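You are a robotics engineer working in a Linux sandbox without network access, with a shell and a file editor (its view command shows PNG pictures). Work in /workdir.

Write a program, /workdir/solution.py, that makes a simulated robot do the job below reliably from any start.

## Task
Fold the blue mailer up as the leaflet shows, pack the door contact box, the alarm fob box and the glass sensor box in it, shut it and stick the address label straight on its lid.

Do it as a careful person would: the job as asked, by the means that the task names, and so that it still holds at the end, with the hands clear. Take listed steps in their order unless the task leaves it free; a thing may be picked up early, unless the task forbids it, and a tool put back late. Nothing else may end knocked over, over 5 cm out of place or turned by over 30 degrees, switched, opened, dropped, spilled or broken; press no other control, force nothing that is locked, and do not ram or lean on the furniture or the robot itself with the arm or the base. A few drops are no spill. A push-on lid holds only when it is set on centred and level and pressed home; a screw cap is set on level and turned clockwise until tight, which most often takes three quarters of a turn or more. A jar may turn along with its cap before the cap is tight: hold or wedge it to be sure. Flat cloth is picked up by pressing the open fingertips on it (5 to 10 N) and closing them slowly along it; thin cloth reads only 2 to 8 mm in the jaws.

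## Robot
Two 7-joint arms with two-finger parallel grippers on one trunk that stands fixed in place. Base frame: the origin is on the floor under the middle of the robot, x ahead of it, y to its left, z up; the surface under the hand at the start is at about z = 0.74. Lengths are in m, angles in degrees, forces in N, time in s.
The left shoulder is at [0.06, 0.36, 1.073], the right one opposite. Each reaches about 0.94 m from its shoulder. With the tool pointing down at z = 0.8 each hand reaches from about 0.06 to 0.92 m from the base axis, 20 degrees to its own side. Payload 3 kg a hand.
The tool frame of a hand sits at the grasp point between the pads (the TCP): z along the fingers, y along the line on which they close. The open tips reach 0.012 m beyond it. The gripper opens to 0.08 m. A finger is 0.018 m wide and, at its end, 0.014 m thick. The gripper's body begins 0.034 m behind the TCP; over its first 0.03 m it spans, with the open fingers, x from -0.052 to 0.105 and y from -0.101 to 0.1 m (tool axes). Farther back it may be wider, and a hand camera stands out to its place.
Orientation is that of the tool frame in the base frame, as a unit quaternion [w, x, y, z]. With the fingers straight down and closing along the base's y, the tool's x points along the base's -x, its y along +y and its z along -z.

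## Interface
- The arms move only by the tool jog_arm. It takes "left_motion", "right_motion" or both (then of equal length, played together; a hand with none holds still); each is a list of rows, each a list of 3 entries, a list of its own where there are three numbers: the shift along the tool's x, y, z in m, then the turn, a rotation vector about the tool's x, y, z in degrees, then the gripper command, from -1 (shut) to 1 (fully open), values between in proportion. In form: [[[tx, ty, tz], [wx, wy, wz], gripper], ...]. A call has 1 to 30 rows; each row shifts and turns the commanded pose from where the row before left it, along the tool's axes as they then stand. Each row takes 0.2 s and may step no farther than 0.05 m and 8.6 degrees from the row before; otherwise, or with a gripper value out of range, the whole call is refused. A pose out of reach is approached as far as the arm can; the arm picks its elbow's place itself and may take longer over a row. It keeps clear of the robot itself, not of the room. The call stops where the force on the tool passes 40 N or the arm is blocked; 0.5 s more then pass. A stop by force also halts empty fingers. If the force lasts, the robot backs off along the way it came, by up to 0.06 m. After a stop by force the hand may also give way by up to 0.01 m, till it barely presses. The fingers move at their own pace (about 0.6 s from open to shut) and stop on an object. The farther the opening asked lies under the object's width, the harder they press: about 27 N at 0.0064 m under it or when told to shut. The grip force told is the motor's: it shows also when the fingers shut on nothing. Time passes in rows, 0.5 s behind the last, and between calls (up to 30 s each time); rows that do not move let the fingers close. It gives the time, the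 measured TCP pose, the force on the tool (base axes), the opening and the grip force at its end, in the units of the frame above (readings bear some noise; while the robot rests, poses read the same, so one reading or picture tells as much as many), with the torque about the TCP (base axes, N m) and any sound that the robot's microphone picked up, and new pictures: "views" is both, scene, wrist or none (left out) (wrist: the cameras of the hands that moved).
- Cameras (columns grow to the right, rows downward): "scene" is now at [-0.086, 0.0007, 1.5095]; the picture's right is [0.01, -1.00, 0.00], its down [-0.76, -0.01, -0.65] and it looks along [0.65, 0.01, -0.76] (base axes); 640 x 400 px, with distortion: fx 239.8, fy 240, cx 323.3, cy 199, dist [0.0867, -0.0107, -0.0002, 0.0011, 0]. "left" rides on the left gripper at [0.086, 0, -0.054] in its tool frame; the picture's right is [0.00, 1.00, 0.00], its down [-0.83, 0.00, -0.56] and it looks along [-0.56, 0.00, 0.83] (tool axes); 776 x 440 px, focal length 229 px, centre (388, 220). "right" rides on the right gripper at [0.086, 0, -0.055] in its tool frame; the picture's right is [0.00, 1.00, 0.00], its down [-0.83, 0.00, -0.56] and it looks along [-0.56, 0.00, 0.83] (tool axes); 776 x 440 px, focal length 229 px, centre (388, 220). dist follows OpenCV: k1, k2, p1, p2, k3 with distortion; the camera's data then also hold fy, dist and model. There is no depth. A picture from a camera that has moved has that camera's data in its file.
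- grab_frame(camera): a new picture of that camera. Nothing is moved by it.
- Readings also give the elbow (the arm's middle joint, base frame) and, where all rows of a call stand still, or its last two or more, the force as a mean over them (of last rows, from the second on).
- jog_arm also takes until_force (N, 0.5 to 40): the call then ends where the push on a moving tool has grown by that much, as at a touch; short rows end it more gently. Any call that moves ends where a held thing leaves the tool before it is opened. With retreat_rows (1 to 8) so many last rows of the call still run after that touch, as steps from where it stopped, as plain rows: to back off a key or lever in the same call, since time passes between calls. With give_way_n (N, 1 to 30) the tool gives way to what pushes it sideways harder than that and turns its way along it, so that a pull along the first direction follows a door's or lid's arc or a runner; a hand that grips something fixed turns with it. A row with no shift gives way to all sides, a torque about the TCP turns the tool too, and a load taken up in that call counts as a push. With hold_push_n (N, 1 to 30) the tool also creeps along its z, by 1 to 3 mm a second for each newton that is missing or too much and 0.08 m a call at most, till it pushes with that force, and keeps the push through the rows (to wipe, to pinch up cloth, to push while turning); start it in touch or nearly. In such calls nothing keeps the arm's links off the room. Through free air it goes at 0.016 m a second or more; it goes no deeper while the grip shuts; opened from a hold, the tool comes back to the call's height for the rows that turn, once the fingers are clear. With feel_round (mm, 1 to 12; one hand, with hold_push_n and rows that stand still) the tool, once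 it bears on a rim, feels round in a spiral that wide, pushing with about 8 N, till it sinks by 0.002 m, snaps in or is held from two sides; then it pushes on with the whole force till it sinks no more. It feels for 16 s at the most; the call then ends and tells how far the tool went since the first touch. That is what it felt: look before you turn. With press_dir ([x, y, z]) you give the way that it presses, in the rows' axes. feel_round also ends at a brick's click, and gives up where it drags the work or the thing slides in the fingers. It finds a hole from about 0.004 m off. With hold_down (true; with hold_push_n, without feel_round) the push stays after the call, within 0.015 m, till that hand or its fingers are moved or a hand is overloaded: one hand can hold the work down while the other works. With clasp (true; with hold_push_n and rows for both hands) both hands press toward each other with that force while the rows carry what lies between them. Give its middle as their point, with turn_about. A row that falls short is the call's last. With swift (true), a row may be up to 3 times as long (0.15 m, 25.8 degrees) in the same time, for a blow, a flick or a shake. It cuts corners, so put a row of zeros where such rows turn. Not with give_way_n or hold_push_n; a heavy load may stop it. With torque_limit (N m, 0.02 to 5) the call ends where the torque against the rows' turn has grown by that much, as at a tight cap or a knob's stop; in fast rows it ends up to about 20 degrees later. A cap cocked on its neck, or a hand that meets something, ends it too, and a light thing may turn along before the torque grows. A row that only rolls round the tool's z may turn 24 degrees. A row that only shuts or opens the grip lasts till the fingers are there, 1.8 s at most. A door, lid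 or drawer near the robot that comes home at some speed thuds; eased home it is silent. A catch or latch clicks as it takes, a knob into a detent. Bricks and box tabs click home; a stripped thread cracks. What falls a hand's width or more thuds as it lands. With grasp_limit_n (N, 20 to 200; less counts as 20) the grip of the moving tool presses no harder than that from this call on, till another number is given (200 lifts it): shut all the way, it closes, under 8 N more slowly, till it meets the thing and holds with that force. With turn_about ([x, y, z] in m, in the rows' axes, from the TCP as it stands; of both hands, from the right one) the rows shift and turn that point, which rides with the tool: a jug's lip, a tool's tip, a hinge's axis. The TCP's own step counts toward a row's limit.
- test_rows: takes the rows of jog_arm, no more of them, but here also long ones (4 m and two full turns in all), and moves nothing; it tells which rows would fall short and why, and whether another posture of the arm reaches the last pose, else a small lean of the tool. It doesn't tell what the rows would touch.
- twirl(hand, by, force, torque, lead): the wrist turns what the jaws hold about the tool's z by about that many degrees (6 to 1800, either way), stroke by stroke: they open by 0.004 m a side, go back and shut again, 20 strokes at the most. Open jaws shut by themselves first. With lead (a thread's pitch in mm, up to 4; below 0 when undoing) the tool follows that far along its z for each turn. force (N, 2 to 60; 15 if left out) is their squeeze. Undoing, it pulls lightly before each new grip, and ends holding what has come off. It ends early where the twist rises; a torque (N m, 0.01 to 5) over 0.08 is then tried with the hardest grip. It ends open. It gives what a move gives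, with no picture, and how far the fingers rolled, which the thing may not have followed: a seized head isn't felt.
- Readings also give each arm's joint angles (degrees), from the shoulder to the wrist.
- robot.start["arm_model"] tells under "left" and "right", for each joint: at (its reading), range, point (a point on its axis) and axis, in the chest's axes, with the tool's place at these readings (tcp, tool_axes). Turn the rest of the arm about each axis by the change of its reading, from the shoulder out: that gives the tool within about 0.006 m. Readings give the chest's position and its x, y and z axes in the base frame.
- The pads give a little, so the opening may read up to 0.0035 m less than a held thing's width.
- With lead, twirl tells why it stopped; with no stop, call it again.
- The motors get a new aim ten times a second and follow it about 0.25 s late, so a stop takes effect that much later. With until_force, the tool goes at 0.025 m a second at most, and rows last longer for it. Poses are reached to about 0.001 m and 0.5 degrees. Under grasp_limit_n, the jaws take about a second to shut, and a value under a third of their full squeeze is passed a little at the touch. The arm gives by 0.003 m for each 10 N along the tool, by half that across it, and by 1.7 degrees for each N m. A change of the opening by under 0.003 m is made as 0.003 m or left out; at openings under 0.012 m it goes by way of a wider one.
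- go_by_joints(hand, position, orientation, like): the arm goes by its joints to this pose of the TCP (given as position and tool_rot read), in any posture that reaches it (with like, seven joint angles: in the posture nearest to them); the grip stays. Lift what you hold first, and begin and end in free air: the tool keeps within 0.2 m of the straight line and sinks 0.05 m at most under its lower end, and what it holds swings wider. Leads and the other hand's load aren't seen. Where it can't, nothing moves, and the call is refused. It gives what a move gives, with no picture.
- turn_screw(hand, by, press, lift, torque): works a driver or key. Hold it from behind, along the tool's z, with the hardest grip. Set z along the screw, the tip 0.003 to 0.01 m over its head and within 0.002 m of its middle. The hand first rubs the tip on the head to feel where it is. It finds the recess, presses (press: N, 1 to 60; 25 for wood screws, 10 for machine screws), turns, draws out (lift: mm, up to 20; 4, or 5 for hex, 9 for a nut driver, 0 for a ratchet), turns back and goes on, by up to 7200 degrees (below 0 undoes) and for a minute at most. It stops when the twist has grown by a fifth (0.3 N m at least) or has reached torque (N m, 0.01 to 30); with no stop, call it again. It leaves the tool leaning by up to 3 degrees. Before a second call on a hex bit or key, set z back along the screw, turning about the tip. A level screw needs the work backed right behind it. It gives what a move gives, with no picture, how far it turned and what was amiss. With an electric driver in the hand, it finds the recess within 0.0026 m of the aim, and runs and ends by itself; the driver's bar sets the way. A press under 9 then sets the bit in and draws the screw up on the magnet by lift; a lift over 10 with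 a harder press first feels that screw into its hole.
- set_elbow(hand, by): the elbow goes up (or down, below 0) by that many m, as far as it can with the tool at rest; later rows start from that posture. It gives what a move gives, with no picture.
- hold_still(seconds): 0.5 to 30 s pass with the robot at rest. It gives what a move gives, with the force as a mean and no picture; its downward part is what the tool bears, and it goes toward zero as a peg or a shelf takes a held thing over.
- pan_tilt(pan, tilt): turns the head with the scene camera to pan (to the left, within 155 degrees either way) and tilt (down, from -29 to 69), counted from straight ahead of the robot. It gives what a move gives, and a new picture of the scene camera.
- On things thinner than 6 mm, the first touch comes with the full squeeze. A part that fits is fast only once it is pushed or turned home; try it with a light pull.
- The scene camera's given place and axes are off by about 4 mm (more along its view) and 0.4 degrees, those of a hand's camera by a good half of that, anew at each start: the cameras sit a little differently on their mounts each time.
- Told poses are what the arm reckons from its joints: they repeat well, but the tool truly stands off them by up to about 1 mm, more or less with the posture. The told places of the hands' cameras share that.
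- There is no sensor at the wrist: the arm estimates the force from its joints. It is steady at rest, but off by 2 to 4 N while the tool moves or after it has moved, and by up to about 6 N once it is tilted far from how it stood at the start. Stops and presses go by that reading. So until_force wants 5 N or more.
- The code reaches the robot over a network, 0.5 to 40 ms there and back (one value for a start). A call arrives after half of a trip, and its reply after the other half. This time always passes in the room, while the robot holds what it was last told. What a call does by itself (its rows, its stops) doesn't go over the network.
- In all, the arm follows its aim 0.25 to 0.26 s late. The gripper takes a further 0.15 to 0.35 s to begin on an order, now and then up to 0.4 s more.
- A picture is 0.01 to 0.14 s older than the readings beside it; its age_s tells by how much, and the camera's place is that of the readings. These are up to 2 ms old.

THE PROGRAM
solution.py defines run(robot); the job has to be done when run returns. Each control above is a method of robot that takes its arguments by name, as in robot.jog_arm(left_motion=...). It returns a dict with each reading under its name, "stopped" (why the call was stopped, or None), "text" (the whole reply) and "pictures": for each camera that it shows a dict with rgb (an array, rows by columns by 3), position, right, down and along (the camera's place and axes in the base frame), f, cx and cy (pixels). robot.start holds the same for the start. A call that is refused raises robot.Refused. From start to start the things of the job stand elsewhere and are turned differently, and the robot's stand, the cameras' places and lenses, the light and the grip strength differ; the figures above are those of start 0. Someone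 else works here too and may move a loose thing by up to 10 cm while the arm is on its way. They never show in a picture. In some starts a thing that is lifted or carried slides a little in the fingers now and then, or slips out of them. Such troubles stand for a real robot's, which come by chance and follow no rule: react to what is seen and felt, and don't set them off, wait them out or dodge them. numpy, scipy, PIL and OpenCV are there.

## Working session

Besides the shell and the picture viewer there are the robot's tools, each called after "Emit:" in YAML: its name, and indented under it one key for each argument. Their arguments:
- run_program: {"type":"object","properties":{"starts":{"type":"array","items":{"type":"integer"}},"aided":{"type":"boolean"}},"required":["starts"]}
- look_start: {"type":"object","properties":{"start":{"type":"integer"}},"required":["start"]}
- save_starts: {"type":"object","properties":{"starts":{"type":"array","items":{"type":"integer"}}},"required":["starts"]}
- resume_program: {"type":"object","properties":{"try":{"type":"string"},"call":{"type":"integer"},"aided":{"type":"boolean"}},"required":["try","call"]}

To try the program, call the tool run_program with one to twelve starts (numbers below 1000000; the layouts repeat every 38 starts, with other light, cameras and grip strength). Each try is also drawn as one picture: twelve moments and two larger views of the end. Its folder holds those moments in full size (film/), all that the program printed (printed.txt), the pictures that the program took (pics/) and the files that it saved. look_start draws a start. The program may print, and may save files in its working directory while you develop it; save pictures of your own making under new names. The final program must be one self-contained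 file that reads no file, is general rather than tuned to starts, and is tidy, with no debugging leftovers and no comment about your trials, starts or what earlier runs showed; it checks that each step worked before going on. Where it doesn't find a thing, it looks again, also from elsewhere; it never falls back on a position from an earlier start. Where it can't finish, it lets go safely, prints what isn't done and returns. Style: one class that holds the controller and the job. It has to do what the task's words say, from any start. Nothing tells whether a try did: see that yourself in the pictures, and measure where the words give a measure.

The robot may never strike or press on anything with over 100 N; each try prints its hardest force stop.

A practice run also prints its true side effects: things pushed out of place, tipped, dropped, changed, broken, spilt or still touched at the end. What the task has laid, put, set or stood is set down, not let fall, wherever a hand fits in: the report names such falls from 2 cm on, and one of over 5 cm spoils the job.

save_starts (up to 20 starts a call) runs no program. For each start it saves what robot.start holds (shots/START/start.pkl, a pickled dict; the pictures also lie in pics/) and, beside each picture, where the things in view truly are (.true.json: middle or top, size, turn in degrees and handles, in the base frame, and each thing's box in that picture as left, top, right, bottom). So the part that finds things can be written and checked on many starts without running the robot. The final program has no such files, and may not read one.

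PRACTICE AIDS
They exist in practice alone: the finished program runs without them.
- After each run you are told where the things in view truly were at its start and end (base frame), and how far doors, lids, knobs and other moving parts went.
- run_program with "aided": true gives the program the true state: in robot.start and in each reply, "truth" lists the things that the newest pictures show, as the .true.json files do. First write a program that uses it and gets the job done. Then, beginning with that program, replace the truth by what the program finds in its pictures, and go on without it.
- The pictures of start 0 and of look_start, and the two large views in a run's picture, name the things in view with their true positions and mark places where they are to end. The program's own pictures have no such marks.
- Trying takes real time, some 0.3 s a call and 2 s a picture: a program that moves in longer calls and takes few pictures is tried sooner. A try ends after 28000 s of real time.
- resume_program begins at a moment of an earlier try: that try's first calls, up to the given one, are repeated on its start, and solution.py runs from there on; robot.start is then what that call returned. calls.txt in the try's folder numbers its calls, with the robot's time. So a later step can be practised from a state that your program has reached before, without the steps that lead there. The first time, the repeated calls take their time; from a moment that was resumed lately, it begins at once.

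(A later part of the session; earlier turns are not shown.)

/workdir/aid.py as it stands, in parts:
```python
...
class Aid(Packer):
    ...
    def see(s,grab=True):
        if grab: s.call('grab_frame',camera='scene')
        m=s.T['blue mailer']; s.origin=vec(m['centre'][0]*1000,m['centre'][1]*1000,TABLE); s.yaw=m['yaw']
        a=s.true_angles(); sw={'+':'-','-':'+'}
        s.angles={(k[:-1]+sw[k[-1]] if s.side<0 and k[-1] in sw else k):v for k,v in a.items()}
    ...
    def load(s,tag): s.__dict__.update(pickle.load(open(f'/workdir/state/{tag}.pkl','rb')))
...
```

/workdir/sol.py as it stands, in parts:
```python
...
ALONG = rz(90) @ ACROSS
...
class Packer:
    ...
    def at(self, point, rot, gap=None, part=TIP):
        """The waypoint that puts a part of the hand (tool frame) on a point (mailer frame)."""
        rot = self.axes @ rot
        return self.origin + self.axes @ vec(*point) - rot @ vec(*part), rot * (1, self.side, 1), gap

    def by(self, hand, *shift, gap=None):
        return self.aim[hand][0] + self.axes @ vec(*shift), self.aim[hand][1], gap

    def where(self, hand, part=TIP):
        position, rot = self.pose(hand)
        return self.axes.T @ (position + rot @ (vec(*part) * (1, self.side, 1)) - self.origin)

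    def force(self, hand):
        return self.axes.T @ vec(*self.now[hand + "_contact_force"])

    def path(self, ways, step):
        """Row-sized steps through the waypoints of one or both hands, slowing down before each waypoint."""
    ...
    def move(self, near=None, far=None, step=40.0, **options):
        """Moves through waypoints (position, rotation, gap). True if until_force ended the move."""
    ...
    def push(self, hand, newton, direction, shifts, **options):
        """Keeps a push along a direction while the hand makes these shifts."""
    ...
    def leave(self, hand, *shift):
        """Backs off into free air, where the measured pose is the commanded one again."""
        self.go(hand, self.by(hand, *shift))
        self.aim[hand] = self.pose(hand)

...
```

```bash
cd /workdir; ls; cat sol.py; cat aid.py; cat solution.py
```

```text
__pycache__
aid.py
arm.py
dev.py
geo.py
lay.py
lib.py
m0.png
m1.png
meas.py
model.py
mont.py
ortho.py
pics
runs
shots
sol.py
solution.py
stages.py
start0
state
summ.py
t1.py
"""Folds a roll-end mailer, packs three boxes into it, shuts it and labels it.

Lengths are in mm, angles in degrees. Moves are written in the mailer's frame: the origin on the
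table under the middle of its base, X to the right, Y toward the lid, Z up. Most steps can be
mirrored: the "near" hand is the one on the +X side, the "far" hand the other one.
"""
import cv2
import numpy as np
from scipy.spatial.transform import Rotation

HANDS = ("left", "right")
TABLE = 740.0
TCP, TIP = (0, 0, 0), (0, 0, 12)


def vec(*values):
    return np.array(values, float)


def turn(axis, angle):
    return Rotation.from_rotvec(vec(*axis) * angle, degrees=True).as_matrix()


def rx(angle):
    return turn((1, 0, 0), angle)


def ry(angle):
    return turn((0, 1, 0), angle)


def rz(angle):
    return turn((0, 0, 1), angle)


def cos(angle):
    return np.cos(np.radians(angle))


def sin(angle):
    return np.sin(np.radians(angle))


def sweep(start, end, step):
    """The values after start up to end, at most step apart."""
    return np.linspace(start, end, int(np.ceil(abs(end - start) / step)) + 1)[1:]


# Fingers down. ACROSS closes along X with the camera in front, ALONG closes along Y with the camera at +X.
ACROSS = np.array([[0.0, -1, 0], [-1, 0, 0], [0, 0, -1]])
ALONG = rz(90) @ ACROSS


def mirrored(outline):
    return [(-x, y) for x, y in outline[::-1]]


def blank_panels():
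    """name: (parent, point on the crease, axis of the crease, outline), all on the flat blank."""
    def whole(half):
        return half + mirrored(half)

    panels = {
        "base": (None, None, None, whole([(93.2, -59), (93.2, 59)])),
        "front": ("base", (0, -59), (-1, 0), whole([(4, -119), (9, -123), (11, -129), (90, -129), (90, -59)])),
        "back": ("base", (0, 59), (1, 0), whole([(90, 59), (90, 130)])),
        "lid": ("back", (0, 130), (1, 0), whole([(82.5, 130), (82.5, 244.6)])),
        "flap": ("lid", (0, 244.6), (1, 0), whole([(77.5, 244.6), (77.5, 292), (75, 301), (68, 308), (58, 310.5)])),
    }
    ear = [(90, 62), (141, 62.5), (145, 66), (145, 112), (120, 126), (90, 128)]
    wing = [(82, 134), (95, 136), (108, 142), (120, 151), (132, 164), (144.5, 182), (144.5, 217), (82, 239)]
    for side, sign in (("+", 1), ("-", -1)):
        for name, parent, x, outline in (
                ("outer", "base", 93.2, [(93.2, -60), (164.3, -60), (164.3, 60), (93.2, 60)]),
                ("top", "outer" + side, 164.3, [(164.3, -56), (171.1, -56), (171.1, 56), (164.3, 56)]),
                ("inner", "top" + side, 171.1, [(171.1, -56), (241, -53), (241, 53), (171.1, 56)]),
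                ("front ear", "front", 89.9, [(x, -y) for x, y in ear[::-1]]),
                ("back ear", "back", 89.9, ear),
                ("wing", "lid", 82, wing)):
            panels[name + side] = (parent, (sign * x, 0), (0, -sign), outline if sign > 0 else mirrored(outline))
    return panels


PANELS = blank_panels()


def folded(angles, name):
    """Rotation and shift that carry a point of a panel from the flat blank to the folded mailer."""
    parent, point, axis, _ = PANELS[name]
    if parent is None:
        return np.eye(3), np.zeros(3)
    rot, shift = folded(angles, parent)
    hinge, pivot = turn((*axis, 0), angles.get(name, 0)), vec(*point, 1.5)
    return rot @ hinge, rot @ (pivot - hinge @ pivot) + shift


def on_panel(angles, name, x, y, z=0):
    """Where a point of the flat blank goes; z = 0 is the outside of the card, z = 3 its inside."""
    rot, shift = folded(angles, name)
    return rot @ vec(x, y, z) + shift


class Trouble(Exception):
    """A step did not work."""


class Packer:
    def __init__(self, robot):
        self.robot = robot
        self.now = dict(robot.start)
        self.aim = {hand: self.pose(hand) for hand in HANDS}
        self.gap = {hand: self.now[hand + "_width"] * 1000 for hand in HANDS}
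        self.origin, self.yaw = vec(500, 0, TABLE), -90.0
        self.side = 1

    # ------------------------------------------------------------------ controller

    def call(self, control, **arguments):
        reply = getattr(self.robot, control)(**arguments)
        self.now.update(reply)
        return reply

    def pose(self, hand):
        w, x, y, z = self.now[hand + "_tool_rot"]
        return vec(*self.now[hand + "_position"]) * 1000, Rotation.from_quat([x, y, z, w]).as_matrix()

    @property
    def near(self):
        return "right" if self.side > 0 else "left"

    @property
    def far(self):
        return "left" if self.side > 0 else "right"

    @property
    def axes(self):
        return rz(self.yaw) * (self.side, 1, 1)

    def at(self, point, rot, gap=None, part=TIP):
        """The waypoint that puts a part of the hand (tool frame) on a point (mailer frame)."""
        rot = self.axes @ rot
        return self.origin + self.axes @ vec(*point) - rot @ vec(*part), rot * (1, self.side, 1), gap

    def by(self, hand, *shift, gap=None):
        return self.aim[hand][0] + self.axes @ vec(*shift), self.aim[hand][1], gap

    def where(self, hand, part=TIP):
        position, rot = self.pose(hand)
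        return self.axes.T @ (position + rot @ (vec(*part) * (1, self.side, 1)) - self.origin)

    def force(self, hand):
        return self.axes.T @ vec(*self.now[hand + "_contact_force"])

    def path(self, ways, step):
        """Row-sized steps through the waypoints of one or both hands, slowing down before each waypoint."""
        last = {hand: (*self.aim[hand], self.gap[hand]) for hand in ways}
        steps = {hand: [] for hand in ways}
        for index in range(max(map(len, ways.values()))):
            legs, fast, slow = {}, 1.0, 1.0
            for hand, way in ways.items():
                (p0, r0, g0), (p1, r1, g1) = last[hand], way[min(index, len(way) - 1)]
                twist = Rotation.from_matrix(r0.T @ r1).as_rotvec(degrees=True)
                last[hand] = (p1, r1, g0 if g1 is None else g1)
                legs[hand] = (p0, r0, g0, twist)
                length, angle = np.linalg.norm(p1 - p0), np.linalg.norm(twist)
                fast, slow = max(fast, length / step, angle / 8), max(slow, length / 5, angle / 4)
            rest = [0.0]
            while rest[-1] < 1 - 1e-6:
                rest.append(rest[-1] + min(1 / fast, max(1 / slow, 0.7 * rest[-1])))
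            for hand, (p0, r0, g0, twist) in legs.items():
                p1, _, g1 = last[hand]
                for share in 1 - vec(*rest[-2::-1]) / rest[-1]:
                    steps[hand].append((p0 + (p1 - p0) * share, r0 @ turn(twist, share), g0 + (g1 - g0) * share))
        return steps

    def rows(self, hand, steps):
        """The rows of jog_arm for these steps; the hand's aim becomes the last of them."""
        rows = []
        for position, rot, gap in steps:
            p0, r0 = self.aim[hand]
            rows.append([(r0.T @ (position - p0) / 1000).tolist(),
                         Rotation.from_matrix(r0.T @ rot).as_rotvec(degrees=True).tolist(),
                         float(np.clip(gap / 40 - 1, -1, 1))])
            self.aim[hand], self.gap[hand] = (position, rot), gap
        return rows

    def move(self, near=None, far=None, step=40.0, **options):
        """Moves through waypoints (position, rotation, gap). True if until_force ended the move."""
        ways = {hand: way if isinstance(way, list) else [way]
                for hand, way in ((self.near, near), (self.far, far)) if way is not None}
        steps = self.path(ways, step)
        for first in range(0, len(next(iter(steps.values()))), 30):
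            motions = {hand + "_motion": self.rows(hand, steps[hand][first:first + 30]) for hand in ways}
            reply = self.call("jog_arm", **motions, **options)
            short = any(np.linalg.norm(self.pose(hand)[0] - self.aim[hand][0]) > 14 for hand in ways)
            if reply["stopped"] or short:
                self.aim.update({hand: self.pose(hand) for hand in ways})
                if "as much as was asked" in (reply["stopped"] or ""):
                    return True
                raise Trouble(reply["stopped"] or "a hand fell short of its aim")
        return False

    def go(self, hand, way, **options):
        return self.move(**{"near" if hand == self.near else "far": way}, **options)

    def push(self, hand, newton, direction, shifts, **options):
        """Keeps a push along a direction while the hand makes these shifts."""
        position, rot = self.aim[hand]
        steps = [(position + self.axes @ shift, rot, self.gap[hand]) for shift in np.cumsum(shifts, axis=0)]
        direction = rot.T @ self.axes @ vec(*direction)
        reply = self.call("jog_arm", **{hand + "_motion": self.rows(hand, steps)}, hold_push_n=newton,
                          press_dir=(direction / np.linalg.norm(direction)).tolist(), **options)
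        self.aim[hand] = self.pose(hand)
        if reply["stopped"]:
            raise Trouble(reply["stopped"])

    def pin(self, hand, newton):
        """Presses down and stays so. A leaning hand gives most along its fingers, so it creeps half that way."""
        fingers = self.axes.T @ self.aim[hand][1][:, 2]
        self.push(hand, newton, fingers + (0, 0, -1), np.zeros((6, 3)), hold_down=True)

    def leave(self, hand, *shift):
        """Backs off into free air, where the measured pose is the commanded one again."""
        self.go(hand, self.by(hand, *shift))
        self.aim[hand] = self.pose(hand)

    def grip(self, hand, gap):
        self.go(hand, [self.by(hand, 0, 0, 0, gap=gap)] * 3)

    def wait(self, seconds):
        self.call("hold_still", seconds=seconds)

    def note(self, text=""):
        pass

    # ------------------------------------------------------------------ folding

    def peel(self, edge, inward, rot, radius):
        """Lifts a flat panel by the friction of a finger's back on its edge."""
        hand, edge, inward = self.near, vec(*edge, -1.5), vec(*inward, 0)
        toe = (0, 14 * np.sign(rot[:, 1] @ inward), 12)
        self.move(self.at(edge - 6 * inward + (0, 0, 9), rot, 0, toe))
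        self.move([self.at(edge - 6 * inward, rot, 0, toe), self.at(edge + 4 * inward, rot, 0, toe)], step=1)
        self.note("edge")
        arc = [1.5 * (inward * sin(a) + (0, 0, cos(a))) for a in np.arange(0, 52, np.degrees(1.5 / radius))]
        self.push(hand, 11, inward, [vec(0, 0, 0)] * 5 + arc[:25])
        self.push(hand, 9, inward, arc[25:])
        self.note("peel")
        self.leave(hand, *(-35 * inward))

    def raise_front(self):
        lean_back, x = rx(-35) @ ACROSS, 55

        def behind(angle):
            reach = np.interp(angle, [50, 135], [56, 48])
            lean = np.interp(angle, [15, 50, 130, 160], [20, 32, 32, 25])
            return self.at(on_panel({"front": angle}, "front", x, -59 - reach), rx(lean) @ ACROSS, 0, (-9, 0, 12))

        self.move(self.at((x + 60, -150, 150), ALONG, 0), self.at((-130, 30, 170), lean_back, 0))
        self.move(self.at((x, -150, 40), ALONG), [self.at((-45, 18, 100), lean_back), self.at((-45, 18, 14), lean_back)])
        self.move(far=self.at((-45, 18, 8), lean_back), step=1.5)
        self.pin(self.far, 25)
        self.peel((x, -129), (0, 1), ALONG, 70)
        self.move([self.at((x, -160, 50), rx(20) @ ACROSS), self.at((x, -145, 14), rx(20) @ ACROSS, 0, (-9, 0, 12)),
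                   behind(14)])
        self.note()
        self.move([behind(a) for a in sweep(14, 60, 4)])
        self.note()
        self.move([behind(a) for a in sweep(60, 140, 4)])
        self.note()
        for a in (144, 148, 152, 156):
            self.move(behind(a), step=2)
            self.note(str(a))
        self.wait(3)
        self.note("over")
        self.move([behind(a) for a in sweep(156, 70, 6)] + [self.at((x + 40, -130, 110), ACROSS)])
        self.leave(self.far, 0, 20, 30)
        self.move(far=[self.at((-80, 40, 130), ACROSS), self.at((-200, 40, 170), ACROSS)])
        self.note("front")

    def carry(self, x, y, yaw):
        """Takes the mailer by its front wall and puts it down at another place."""
        wall = on_panel(self.angles, "front", 40, -59 - 54, 1.5)
        self.move([self.at(wall + (0, 0, 60), ALONG, 40, TCP), self.at(wall, ALONG, 40, TCP)])
        self.grip(self.near, 0)
        self.move(self.by(self.near, 0, 0, 2))
        self.origin, self.yaw = vec(x, y, TABLE), yaw
        self.move([self.at(wall + (0, 0, 2), ALONG, 0, TCP), self.at(wall, ALONG, 0, TCP)], step=12)
        self.grip(self.near, 40)
        self.move(self.by(self.near, 0, 0, 70))
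        self.note("carry")

    def wing_grip(self, angles, gap=0):
        """The near hand on its wing, the fingers slanting 20 degrees toward the back wall."""
        rot = folded(angles, "wing+")[0] @ rz(20) @ ry(90) @ ACROSS
        return self.at(on_panel(angles, "wing+", 132, 211, 1.5), rot, gap, TCP)

    def pin_side(self):
        """The far hand pins the end of its side wall, which lies flat."""
        rot = ry(12) @ rz(-90) @ ACROSS
        self.move(far=[self.at((-225, 0, 130), rot, 50), self.at((-225, 0, 10), rot)])
        self.move(far=self.at((-225, 0, 5), rot), step=1.5)
        self.pin(self.far, 20)

    def take_wing(self):
        holding, y = ry(-15) @ rz(-90) @ ACROSS, 199
        self.move(self.at((170, y, 120), ACROSS, 0), self.at((-120, y, 120), holding, 0))
        self.move(self.at((165, y, 40), ACROSS), self.at((-62, y, 11), holding))
        self.move(far=self.at((-62, y, 5), holding), step=1.5)
        self.pin(self.far, 25)
        self.peel((144.5, y), (-1, 0), ACROSS, 62)
        rot, pad = ry(-60) @ rz(20) @ ry(90) @ ACROSS, (0, -40, 12)
        under = [self.at(on_panel({"wing+": a}, "wing+", 82 + r, 207), rot, 80, pad)
                 for a, r in zip(np.linspace(17, 60, 12), np.linspace(54, 39, 12))]
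        self.move([self.at((165, 207, 40), rot, 80, pad), self.at((152, 207, 14), rot, 80, pad)] + under)
        self.note("under")
        self.move(self.wing_grip({"wing+": 60}, 12), step=5)
        self.grip(self.near, 0)
        self.note("pinch")
        self.leave(self.far, 0, 0, 30)
        self.move(far=self.by(self.far, -30, 0, 90))

    def raise_back(self):
        def forth(angle):
            return self.wing_grip({"back": angle, "lid": np.interp(angle, [90, 150], [0, -48]),
                                   "wing+": np.interp(angle, [0, 30, 90, 150], [60, 48, 5, -25])})

        def home(angle):
            return self.wing_grip({"back": angle, "lid": np.interp(angle, [88, 150], [-18, -48]),
                                   "wing+": np.interp(angle, [88, 110], [-8, -25])})

        self.pin_side()
        for a, b in ((0, 15), (15, 30), (30, 60), (60, 100), (100, 135), (135, 147), (147, 152), (152, 157)):
            self.move([forth(a) for a in sweep(a, b, 2.5)])
            self.note(str(b))
        self.wait(3)
        self.note("over")
        self.move([home(a) for a in sweep(157, 88, 3)])
        self.grip(self.near, 40)
        position, rot = self.aim[self.near]
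        self.move((position - 60 * rot[:, 2], rot, 40))
        self.note("back")
import sys,pickle,os,traceback
from sol import *
import model
NAMES={'front wall':'front','back wall':'back','lid':'lid','tuck flap':'flap'}; SH={'front':'F','back':'B','lid':'L','flap':'T'}
for w,s,S in (('right','+','R'),('left','-','L')):
    for n,k,c in (('outer wall','outer','o'),('wall top','top','t'),('inner wall','inner','i'),('front ear','front ear','f'),('back ear','back ear','b'),('lid wing','wing','w')):
        NAMES[w+' '+n]=k+s; SH[k+s]=S+c
class Aid(Packer):
    quiet=False
    def __init__(s,robot):
        super().__init__(robot); s.T={}; s.n=0; s.angles={}; s.keep(robot.start); s.said=''
    def keep(s,r):
        s.seen=set()
        for t in r.get('truth') or []: s.T[t['name']]=t; s.seen.add(t['name'])
    def call(s,c,**k):
        r=super().call(c,**k); s.n+=1; s.keep(r)
        for l in r.get('text','').split('\n'):
            if 'sound' in l or 'heard' in l or 'reach' in l or 'short' in l: print('   >>',s.n,l[:150])
        return r
    def true_angles(s): return {NAMES[n[12:]]:t['now'] for n,t in s.T.items() if n[12:] in NAMES}
    def see(s,grab=True):
        if grab: s.call('grab_frame',camera='scene')
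        m=s.T['blue mailer']; s.origin=vec(m['centre'][0]*1000,m['centre'][1]*1000,TABLE); s.yaw=m['yaw']
        a=s.true_angles(); sw={'+':'-','-':'+'}
        s.angles={(k[:-1]+sw[k[-1]] if s.side<0 and k[-1] in sw else k):v for k,v in a.items()}
    def note(s,text='',clear=False):
        if s.quiet and not text: return
        a=s.true_angles(); m=s.T['blue mailer']
        o=f"{text} c{s.n} ["+' '.join('%s%.0f%s'%(SH[k],a[k],'' if 'blue mailer '+n in s.seen else '?') for n,k in NAMES.items() if abs(a.get(k,0))>=1.5)+']'
        o+=f" M{np.round(s.axes.T@(vec(*m['centre'])*1000-s.origin)).astype(int)}{m['yaw']-s.yaw:+.0f}/{m['tilt']}"+('' if 'blue mailer' in s.seen else '?')
        for h in (s.near,s.far):
            t=f" {h[0]}{np.round(s.where(h)).astype(int)} f{np.round(s.force(h)).astype(int)} w{s.now[h+'_width']*1000:.0f}"
            key=t.split(' f')[0]
            if h==s.near or key!=s.said: o+=t
            if h==s.far: s.said=key
        print(' '.join(o.split()).replace('[ ','['))
        if clear: s.clr()
    def clr(s,lim=4):
        m=s.T['blue mailer']; o=vec(m['centre'][0]*1000,m['centre'][1]*1000,TABLE); M=rz(m['yaw'])
        print('   ~',model.clear({h[0]:(M.T@(s.pose(h)[0]-o),M.T@s.pose(h)[1],s.now[h+'_width']*1000) for h in HANDS},{SH[k]:v for k,v in s.true_angles().items()},lim),s.q())
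    def q(s): return ' '.join(h[0]+str(np.round(s.now[h+'_joint angles']).astype(int).tolist()).replace(' ','') for h in HANDS)
    def save(s,tag):
        pickle.dump({k:v for k,v in s.__dict__.items() if k not in ('robot','now')},open(f'/workdir/state/{tag}.pkl','wb')); print(f'== saved {tag} at call {s.n}')
    def load(s,tag): s.__dict__.update(pickle.load(open(f'/workdir/state/{tag}.pkl','rb')))
def main(f):
    def run(robot):
        b=Aid(robot)
        try: f(b)
        except Trouble as e:
            print('TROUBLE',e,[l.lineno for l in traceback.extract_tb(e.__traceback__)]); b.note('at',True)
            for c in HANDS: b.call('grab_frame',camera=c)
    return run
import sys; sys.path.insert(0,'/workdir')
from aid import *
@main
def run(b):
    b.see(False); b.side=-1 if b.yaw<-90 else 1
    b.raise_front(); b.see(); b.carry(490,30,-90); b.clr(); b.side=-1; b.see(); b.save('front')
    b.take_wing(); b.clr(); b.save('wing'); b.raise_back(); b.see(); b.note('end',True); b.save('back')
```

```bash
cd /workdir; cat model.py; cat arm.py; cat lay.py; cat geo.py; cat mont.py; cat ortho.py
```

```text
from lib import *
def sym(h): return h+[(-x,y) for x,y in h[::-1]]
def mir(p): return [(-x,y) for x,y in p[::-1]]
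EAR=[(90,62),(141,62.5),(145,66),(145,112),(120,126),(90,128)]
RIGHT={'o':[(93.2,-60),(164.3,-60),(164.3,60),(93.2,60)],'t':[(164.3,-56),(171.1,-56),(171.1,56),(164.3,56)],
 'i':[(171.1,-56),(241,-53),(241,53),(171.1,56)],'b':EAR,'f':[(x,-y) for x,y in EAR[::-1]],
 'w':[(82,134),(95,136),(108,142),(120,151),(132,164),(144.5,182),(144.5,217),(82,239)]}
PAN={'0':(None,None,None,sym([(93.2,-59),(93.2,59)])),
 'F':('0',(0,-59),(-1,0),sym([(0,-118),(7.5,-121),(11,-129),(90,-129),(90,-59)])[:-1]),
 'B':('0',(0,59),(1,0),sym([(90,59),(90,130)])),
 'L':('B',(0,130),(1,0),sym([(82.5,130),(82.5,245)])),
 'T':('L',(0,244.6),(1,0),sym([(77.5,244.6),(77.5,292),(75,301),(68,308),(58,310.5)]))}
for S,s in (('R',1),('L',-1)):
    for k,par,x in (('o','0',93.2),('t',S+'o',164.3),('i',S+'t',171.1),('f','F',89.9),('b','B',89.9),('w','L',82)):
        PAN[S+k]=(par,(s*x,0),(0,-s),RIGHT[k] if s>0 else mir(RIGHT[k]))
def frames(ang):
    """flat (x,y,z) -> folded, mm"""
    T={'0':(np.eye(3),np.zeros(3))}
    for k,(par,piv,ax,_) in PAN.items():
        if par is None: continue
        R=Rot.from_rotvec(V(*ax,0)*ang.get(k,0),degrees=True).as_matrix(); c=V(*piv,1.5)
        Rp,tp=T[par]; T[k]=(Rp@R,Rp@(c-R@c)+tp)
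    return T
def on(ang,k,x,y,z=0):
    R,t=frames(ang)[k]; return R@V(x,y,z)+t
def _fill(poly,st=3):
    P=np.array(poly,np.float32); lo,hi=P.min(0),P.max(0)
    G=[(x,y) for x in np.arange(lo[0],hi[0],st) for y in np.arange(lo[1],hi[1],st) if cv2.pointPolygonTest(P,(float(x),float(y)),False)>0]
    for a,b in zip(P,np.roll(P,-1,0)):
        G+=list(np.linspace(a,b,int(np.linalg.norm(b-a)/2)+2))
    return np.c_[np.array(G),np.full(len(G),1.5)]
FILL={k:_fill(v[3]) for k,v in PAN.items()}
def parts(w):
    h=w/2; c,s=np.cos(np.radians(34)),np.sin(np.radians(34))
    P={'body':((0,0,-66),(28,101,31),np.eye(3)),'rear':((-42,0,-68),(14,21,18),np.eye(3)),'cam':((95,0,-68),(21,21,12),ry(-34)),
       'arm':((55,0,-86),(32,10,5),ry(-20)),'wrist':((0,0,-180),(46,46,75),np.eye(3))}
    for n,g in (('+',1),('-',-1)):
        P['tip'+n]=((0,g*(h+7),2.5),(9,7,9.5),np.eye(3)); P['fin'+n]=((0,g*(h+15),-16),(10,4,11),rx(g*30)); P['root'+n]=((0,g*(h+17),-30),(10.5,8,6),np.eye(3))
    return P
def _surf(c,e,R):
    G=np.stack(np.meshgrid(*[np.linspace(-1,1,max(2,int(x/3))) for x in e]),-1).reshape(-1,3)
    G=G[np.abs(G).max(1)>.999]*e; return G@R.T+c
def dist(pts,c,e,R):
    q=np.abs((pts-c)@R)-e
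    return (np.linalg.norm(np.maximum(q,0),axis=1)+np.minimum(q.max(1),0)).min()
def boxes(tcp,R,w): return {n:(tcp+R@V(*c),V(*e),R@Q) for n,(c,e,Q) in parts(w).items()}
def clear(hands,ang,lim=5,skip=()):
    """hands: {name:(tcp mm,R,w mm)} in the mailer frame"""
    T=frames(ang); out=[]; B={h:boxes(*v) for h,v in hands.items()}
    for h,bx in B.items():
        for n,b in bx.items():
            z=b[0][2]-np.abs(b[2][2])@b[1]
            if z<lim: out.append(f'{h}.{n}/tab {z:.0f}')
            for k in PAN:
                d=dist(FILL[k]@T[k][0].T+T[k][1],*b)-1.5
                if d<lim: out.append(f'{h}.{n}/{k} {d:.0f}')
    if len(B)==2:
        a,b=B.values(); best=min((dist(_surf(*x),*y),n,m) for n,x in a.items() for m,y in b.items())
        if best[0]<40: out.append('HANDS %.0f %s/%s'%best)
    return ', '.join(o for o in out if not any(k in o for k in skip))
import pickle
from lib import *
AM=pickle.load(open('/workdir/shots/29/start.pkl','rb'))['arm_model']
CH=V(0,0,1.073)
def fk(h,q):
    m=AM[h]; R=np.eye(3); t=np.zeros(3); P=[];A=[]
    for p,a,d in zip(np.array(m['point']),np.array(m['axis']),np.radians(q-np.array(m['at']))):
        P.append(R@p+t+CH); A.append(R@a); Q=Rot.from_rotvec(a*d).as_matrix(); t=t+R@(p-Q@p); R=R@Q
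    return R@np.array(m['tcp'])+t+CH,R@np.array(m['tool_axes']).T,np.array(P),np.array(A)
HOME=V(10,-5,0,130,0,55,10)
def ik(h,p,R,q,n=30):
    rg=np.array(AM[h]['range']); q=q.copy(); mid=rg.mean(1); half=(rg[:,1]-rg[:,0])/2
    for i in range(n):
        p0,R0,P,A=fk(h,q); e=np.r_[p-p0,Rot.from_matrix(R@R0.T).as_rotvec()*.3]
        J=np.vstack([np.cross(A,p0-P).T,A.T*.3]); Ji=J.T@np.linalg.inv(J@J.T+1e-5*np.eye(6))
        u=(q-mid)/half; g=-u**9*1.0-V(0,0,.05,0,.5,0,0)*np.radians(q)
        dq=Ji@e+(np.eye(7)-Ji@J)@g*.5
        q=np.clip(q+np.degrees(dq*min(1,.2/np.abs(dq).max())),rg[:,0],rg[:,1])
    return q,np.linalg.norm(e)*1000,np.minimum(q-rg[:,0],rg[:,1]-q)
def follow(h,poses,q=None,o=(.5,0),yaw=-90):
    """poses: (tcp mm, R) in the mailer frame"""
    q=HOME.copy() if q is None else q; M=rz(yaw); out=[]
    for p,R in poses:
        p=V(*o,.74)+M@p/1000; R=M@R; p0,R0,*_=fk(h,q); rv=Rot.from_matrix(R0.T@R).as_rotvec(); n=int(np.linalg.norm(rv)/.25)+1
        for k in range(1,n+1): q,e,m=ik(h,p0+(p-p0)*k/n,R0@Rot.from_rotvec(rv*k/n).as_matrix(),q,8 if k<n else 15)
        out.append((q,e,m))
    return out
def show(o): q,e,m=o; return f"q{np.round(q).astype(int)} err{e:.0f} margin{m.min():.0f}@{m.argmin()+1}"
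import json,glob,numpy as np,cv2,model
from lib import *
from geo import *
def things(s):
    T={}
    for f in glob.glob(f'shots/{s}/pics/*.true.json'):
        for t in json.load(open(f))['things']: T[t['name']]=t
    return T
def rect(c,sz,yaw): return np.array([(V(a*sz[0]/2,b*sz[1]/2,0)@rz(yaw).T)[:2]+c[:2] for a,b in((1,1),(1,-1),(-1,-1),(-1,1))])
if __name__=='__main__':
  S=200;tiles=[]
  for s in range(38):
    T=things(s); c=load(f'shots/{s}/pics/000_scene')
    xs,ys=np.meshgrid(np.arange(1.1,.1,-1/S),np.arange(.65,-.65,-1/S),indexing='ij')
    uv=proj(c,np.c_[xs.ravel(),ys.ravel(),np.full(xs.size,.74)]).reshape(*xs.shape,2).astype(np.float32)
    im=cv2.remap(c['rgb'],uv[...,0],uv[...,1],cv2.INTER_LINEAR)
    px=lambda P:np.int32(np.c_[(.65-P[:,1])*S,(1.1-P[:,0])*S])
    m=T['blue mailer']
    l=T.get('address label')
    if l: cv2.polylines(im,[px(rect(V(*l['centre'])+rz(l['yaw'])@V(0,.038,0),(.12,.118),l['yaw']))],True,(255,0,0))
    cv2.putText(im,f"{s} {m['yaw']:.0f}",(2,12),0,.45,(255,255,0),1)
    tiles.append(im)
  tiles+=[tiles[0]*0]*2
  Image.fromarray(np.vstack([np.hstack(tiles[i:i+8]) for i in range(0,40,8)])).save('m1.png')
import numpy as np, json, cv2
from PIL import Image
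def load(p):
    c=json.load(open(p+'.json')); c['rgb']=np.array(Image.open(p+'.png').convert('RGB')); return c
def ray(c,uv):
    uv=np.atleast_2d(np.array(uv,float))
    K=np.array([[c['f'],0,c['cx']],[0,c.get('fy',c['f']),c['cy']],[0,0,1]])
    n=cv2.undistortPoints(uv.reshape(-1,1,2),K,np.array(c.get('dist',[0]*5),float)).reshape(-1,2)
    return n[:,:1]*np.array(c['right'])+n[:,1:]*np.array(c['down'])+np.array(c['along'])
def hit(c,uv,z):
    d=ray(c,uv); p=np.array(c['position']); return p+d*((z-p[2])/d[:,2:])
def proj(c,P):
    P=np.atleast_2d(P)-np.array(c['position'])
    R=np.array([c['right'],c['down'],c['along']]); q=P@R.T
    x=q[:,0]/q[:,2]; y=q[:,1]/q[:,2]
    k1,k2,p1,p2,k3=c.get('dist',[0]*5); r=x*x+y*y; s=1+k1*r+k2*r*r+k3*r**3
    xd=x*s+2*p1*x*y+p2*(r+2*x*x); yd=y*s+p1*(r+2*y*y)+2*p2*x*y
    return np.stack([c['f']*xd+c['cx'],c.get('fy',c['f'])*yd+c['cy']],1)
def tri(cs,uvs):
    A=np.zeros((3,3));b=np.zeros(3)
    for c,uv in zip(cs,uvs):
        d=ray(c,uv)[0];d/=np.linalg.norm(d);M=np.eye(3)-np.outer(d,d);A+=M;b+=M@np.array(c['position'])
    return np.linalg.solve(A,b)
import sys,glob,numpy as np
from PIL import Image,ImageDraw
# usage: mont.py run cols scale pattern...   (pattern like 002_right or *right)
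run,cols,sc=sys.argv[1],int(sys.argv[2]),float(sys.argv[3])
d=sorted(glob.glob(f'runs/{run}*'))[-1]
fs=[]
for p in sys.argv[4:]:
    sl=None
    if '@' in p: p,sl=p.split('@')
    g=sorted(glob.glob(f'{d}/pics/{p}.png'))
    if sl: g=eval(f'g[{sl}]')
    fs+=g
W,H=int(776*sc),int(440*sc)
o=Image.new('RGB',(W*cols,H*((len(fs)+cols-1)//cols)))
for i,f in enumerate(fs):
    im=Image.open(f).convert('RGB')
    if 'scene' not in f: im=im.rotate(180)
    else: im=im.crop((180,80,480,250))
    im=im.resize((W,H),Image.LANCZOS); ImageDraw.Draw(im).text((3,3),f.split('/')[-1][:-4],fill=(255,255,0))
    o.paste(im,(W*(i%cols),H*(i//cols)))
o.save('m0.png'); print(d,len(fs))
from geo import *
def ortho(c,o,ex,ey,xr,yr,res):
    xs=np.arange(xr[0],xr[1],res); ys=np.arange(yr[0],yr[1],res)
    X,Y=np.meshgrid(xs,ys)
    P=np.array(o)+X[...,None]*np.array(ex)+Y[...,None]*np.array(ey)
    uv=proj(c,P.reshape(-1,3)).reshape(*X.shape,2).astype(np.float32)
    return cv2.remap(c['rgb'],uv[...,0],uv[...,1],cv2.INTER_CUBIC)
def grid(im,xr,yr,res,st=0.02,sx=1,sy=1):
    im=im.copy()
    for x in np.arange(np.ceil(xr[0]/st)*st,xr[1],st):
        i=int(round((x-xr[0])/res)); im[::4,i:i+1]=(255,0,0); cv2.putText(im,'%d'%round(sx*x*1000),(i+1,10),0,.35,(255,255,0))
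    for y in np.arange(np.ceil(yr[0]/st)*st,yr[1],st):
        i=int(round((y-yr[0])/res)); im[i:i+1,::4]=(255,0,0); cv2.putText(im,'%d'%round(sy*y*1000),(0,i-1),0,.35,(255,255,0))
    return im
```

View /workdir/start0/pics/000_scene.png

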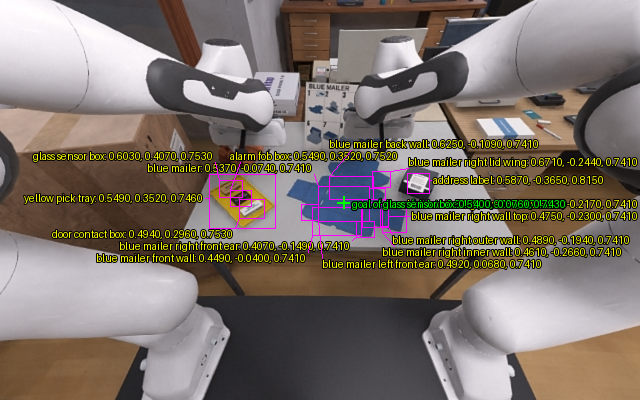

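```bash
cd /workdir; ls runs | tail -5; cat runs/027*/printed.txt; cat runs/027*/calls.txt | tail -8; python -c "
import json
for t in json.load(open('shots/29/pics/000_scene.true.json'))['things']: print(t)
"
```

```text
023_start29
024_start29
025_start29
026_start37
027_start37
TROUBLE stopped in row 9 (left hand): the force on the tool passed its limit at 40 N (the readings are from after the stop); the commanded pose is now the measured one [48, 6, 263, 243, 200]
at c6 [] M[0 0 1]+0/0 l[55 -149 0] f[1 -1 0] w0 r[-44 19 9] f[1 -1 2] w0
   ~ l.tip+/tab 0, l.tip-/tab 0, r.tip+/tab 3, r.tip+/0 1, r.tip-/tab 3, r.tip-/0 1 l[24,28,6,138,-10,14,-79] r[32,49,-11,94,38,68,27]
1 4.7 s jog_arm
2 8.2 s jog_arm
3 9.6 s jog_arm
4 11.3 s jog_arm
5 12.8 s jog_arm
6 15.1 s jog_arm
7 15.2 s grab_frame
8 15.3 s grab_frame
{'name': 'blue mailer', 'centre': [0.574, 0.039, 0.741], 'size': [0.186, 0.118, 0.003], 'yaw': -93.0, 'tilt': 0, 'foot_top_z': [0.74, 0.743], 'box': [302, 193, 354, 223]}
{'name': 'door contact box', 'centre': [0.563, 0.531, 0.753], 'size': [0.085, 0.036, 0.018], 'yaw': -172.0, 'tilt': 0, 'foot_top_z': [0.744, 0.762], 'box': [190, 190, 208, 210]}
{'name': 'blue mailer inside', 'top': [0.578, 0.039, 0.743], 'size': [0.142, 0.091], 'yaw': -93.0}
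{'name': 'alarm fob box', 'centre': [0.577, 0.454, 0.752], 'size': [0.07, 0.044, 0.017], 'yaw': -169.0, 'tilt': 0, 'foot_top_z': [0.744, 0.761], 'box': [213, 190, 229, 207]}
{'name': 'glass sensor box', 'centre': [0.592, 0.378, 0.753], 'size': [0.075, 0.042, 0.018], 'yaw': -166.0, 'tilt': 0, 'foot_top_z': [0.744, 0.762], 'box': [235, 188, 248, 205]}
{'name': 'address label', 'centre': [0.615, -0.351, 0.815], 'size': [0.06, 0.09, 0.0], 'yaw': -119.0, 'tilt': 0, 'foot_top_z': [0.814, 0.816], 'box': [426, 181, 452, 203]}
{'name': 'blue mailer right back ear', 'centre': [0.661, -0.082, 0.741], 'handles': [[0.656, -0.102, 0.741]], 'moves': 'turns', 'axis': [-1.0, 0.05, 0.0], 'pivot': [0.665, -0.056, 0.741], 'now': 0.0, 'shut_open': [90.0, 0.0], 'box': [354, 186, 368, 199]}
{'name': 'blue mailer right lid wing', 'centre': [0.756, -0.079, 0.741], 'handles': [[0.765, -0.107, 0.741]], 'moves': 'turns', 'axis': [-1.0, 0.05, 0.0], 'pivot': [0.755, -0.053, 0.741], 'now': 0.0, 'shut_open': [90.0, 0.0], 'box': [352, 168, 368, 185]}
{'name': 'blue mailer right wall top', 'centre': [0.565, -0.128, 0.741], 'moves': 'turns', 'axis': [-1.0, 0.05, 0.0], 'pivot': [0.565, -0.125, 0.741], 'now': 0.0, 'shut_open': [90.0, 0.0], 'box': [372, 201, 375, 224]}
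{'name': 'blue mailer right outer wall', 'centre': [0.567, -0.089, 0.741], 'moves': 'turns', 'axis': [-1.0, 0.05, 0.0], 'pivot': [0.569, -0.054, 0.741], 'now': -0.0, 'shut_open': [90.0, 0.0], 'box': [352, 198, 373, 225]}
{'name': 'blue mailer right inner wall', 'centre': [0.563, -0.166, 0.741], 'handles': [[0.562, -0.194, 0.741]], 'moves': 'turns', 'axis': [-1.0, 0.05, 0.0], 'pivot': [0.565, -0.132, 0.741], 'now': 0.0, 'shut_open': [90.0, 0.0], 'box': [375, 201, 395, 226]}
{'name': 'blue mailer back wall', 'centre': [0.669, 0.034, 0.741], 'moves': 'turns', 'axis': [-0.05, -1.0, 0.0], 'pivot': [0.633, 0.036, 0.741], 'now': -0.0, 'shut_open': [90.0, 0.0], 'box': [308, 182, 355, 198]}
{'name': 'blue mailer lid', 'centre': [0.762, 0.029, 0.741], 'moves': 'turns', 'axis': [-0.05, -1.0, 0.0], 'pivot': [0.704, 0.032, 0.741], 'now': -0.0, 'shut_open': [90.0, 0.0], 'box': [313, 164, 355, 185]}
{'name': 'blue mailer tuck flap', 'centre': [0.851, 0.024, 0.741], 'handles': [[0.875, 0.023, 0.741]], 'moves': 'turns', 'axis': [-0.05, -1.0, 0.0], 'pivot': [0.819, 0.026, 0.741], 'now': -0.0, 'shut_open': [90.0, 0.0], 'box': [319, 155, 354, 167]}
{'name': 'label feeder', 'centre': [0.649, -0.369, 0.777], 'size': [0.12, 0.118, 0.075], 'yaw': -119.0, 'tilt': 0, 'foot_top_z': [0.74, 0.815], 'box': [416, 171, 464, 214]}
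{'name': 'blue mailer right front ear', 'centre': [0.475, -0.072, 0.741], 'handles': [[0.478, -0.093, 0.741]], 'moves': 'turns', 'axis': [-1.0, 0.05, 0.0], 'pivot': [0.474, -0.045, 0.741], 'now': -0.0, 'shut_open': [90.0, 0.0], 'box': [351, 223, 367, 238]}
```

```bash
cd /workdir; cat > solution.py <<'E'
import sys; sys.path.insert(0,'/workdir')
from aid import *
@main
def run(b):
    b.see(False); b.side=-1
    toe=(0,14,12)
    b.move(b.at((55,-165,40),ALONG,0))
    def rep(t): print(t,np.round(b.where(b.near),1),np.round(b.force(b.near),1),b.now['clock'],b.now['stopped'])
    b.move(b.at((55,-165,4),ALONG,0)); rep('above')
    for z in (2,1,.5,0,-.5,-1,-1.5,-2):
        try: b.move(b.at((55,-165,z),ALONG,0),step=.5)
        except Trouble as e: print(e)
        rep(z)
    b.leave(b.near,0,0,6); rep('left')
    b.move(b.at((55,-165,3),ALONG,0)); rep('above')
    print(b.move(b.at((55,-165,-4),ALONG,0),step=.5,until_force=5)); rep('until')
    b.leave(b.near,0,0,6); rep('left')
    b.move(b.at((55,-165,2),ALONG,0)); rep('above')
    b.push(b.near,4,(0,0,-1),np.zeros((4,3))); rep('push')
    b.move(b.by(b.near,0,5,0),step=1); rep('slide')
    b.leave(b.near,0,0,6); rep('left')
E
```

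```text
(no output)
```

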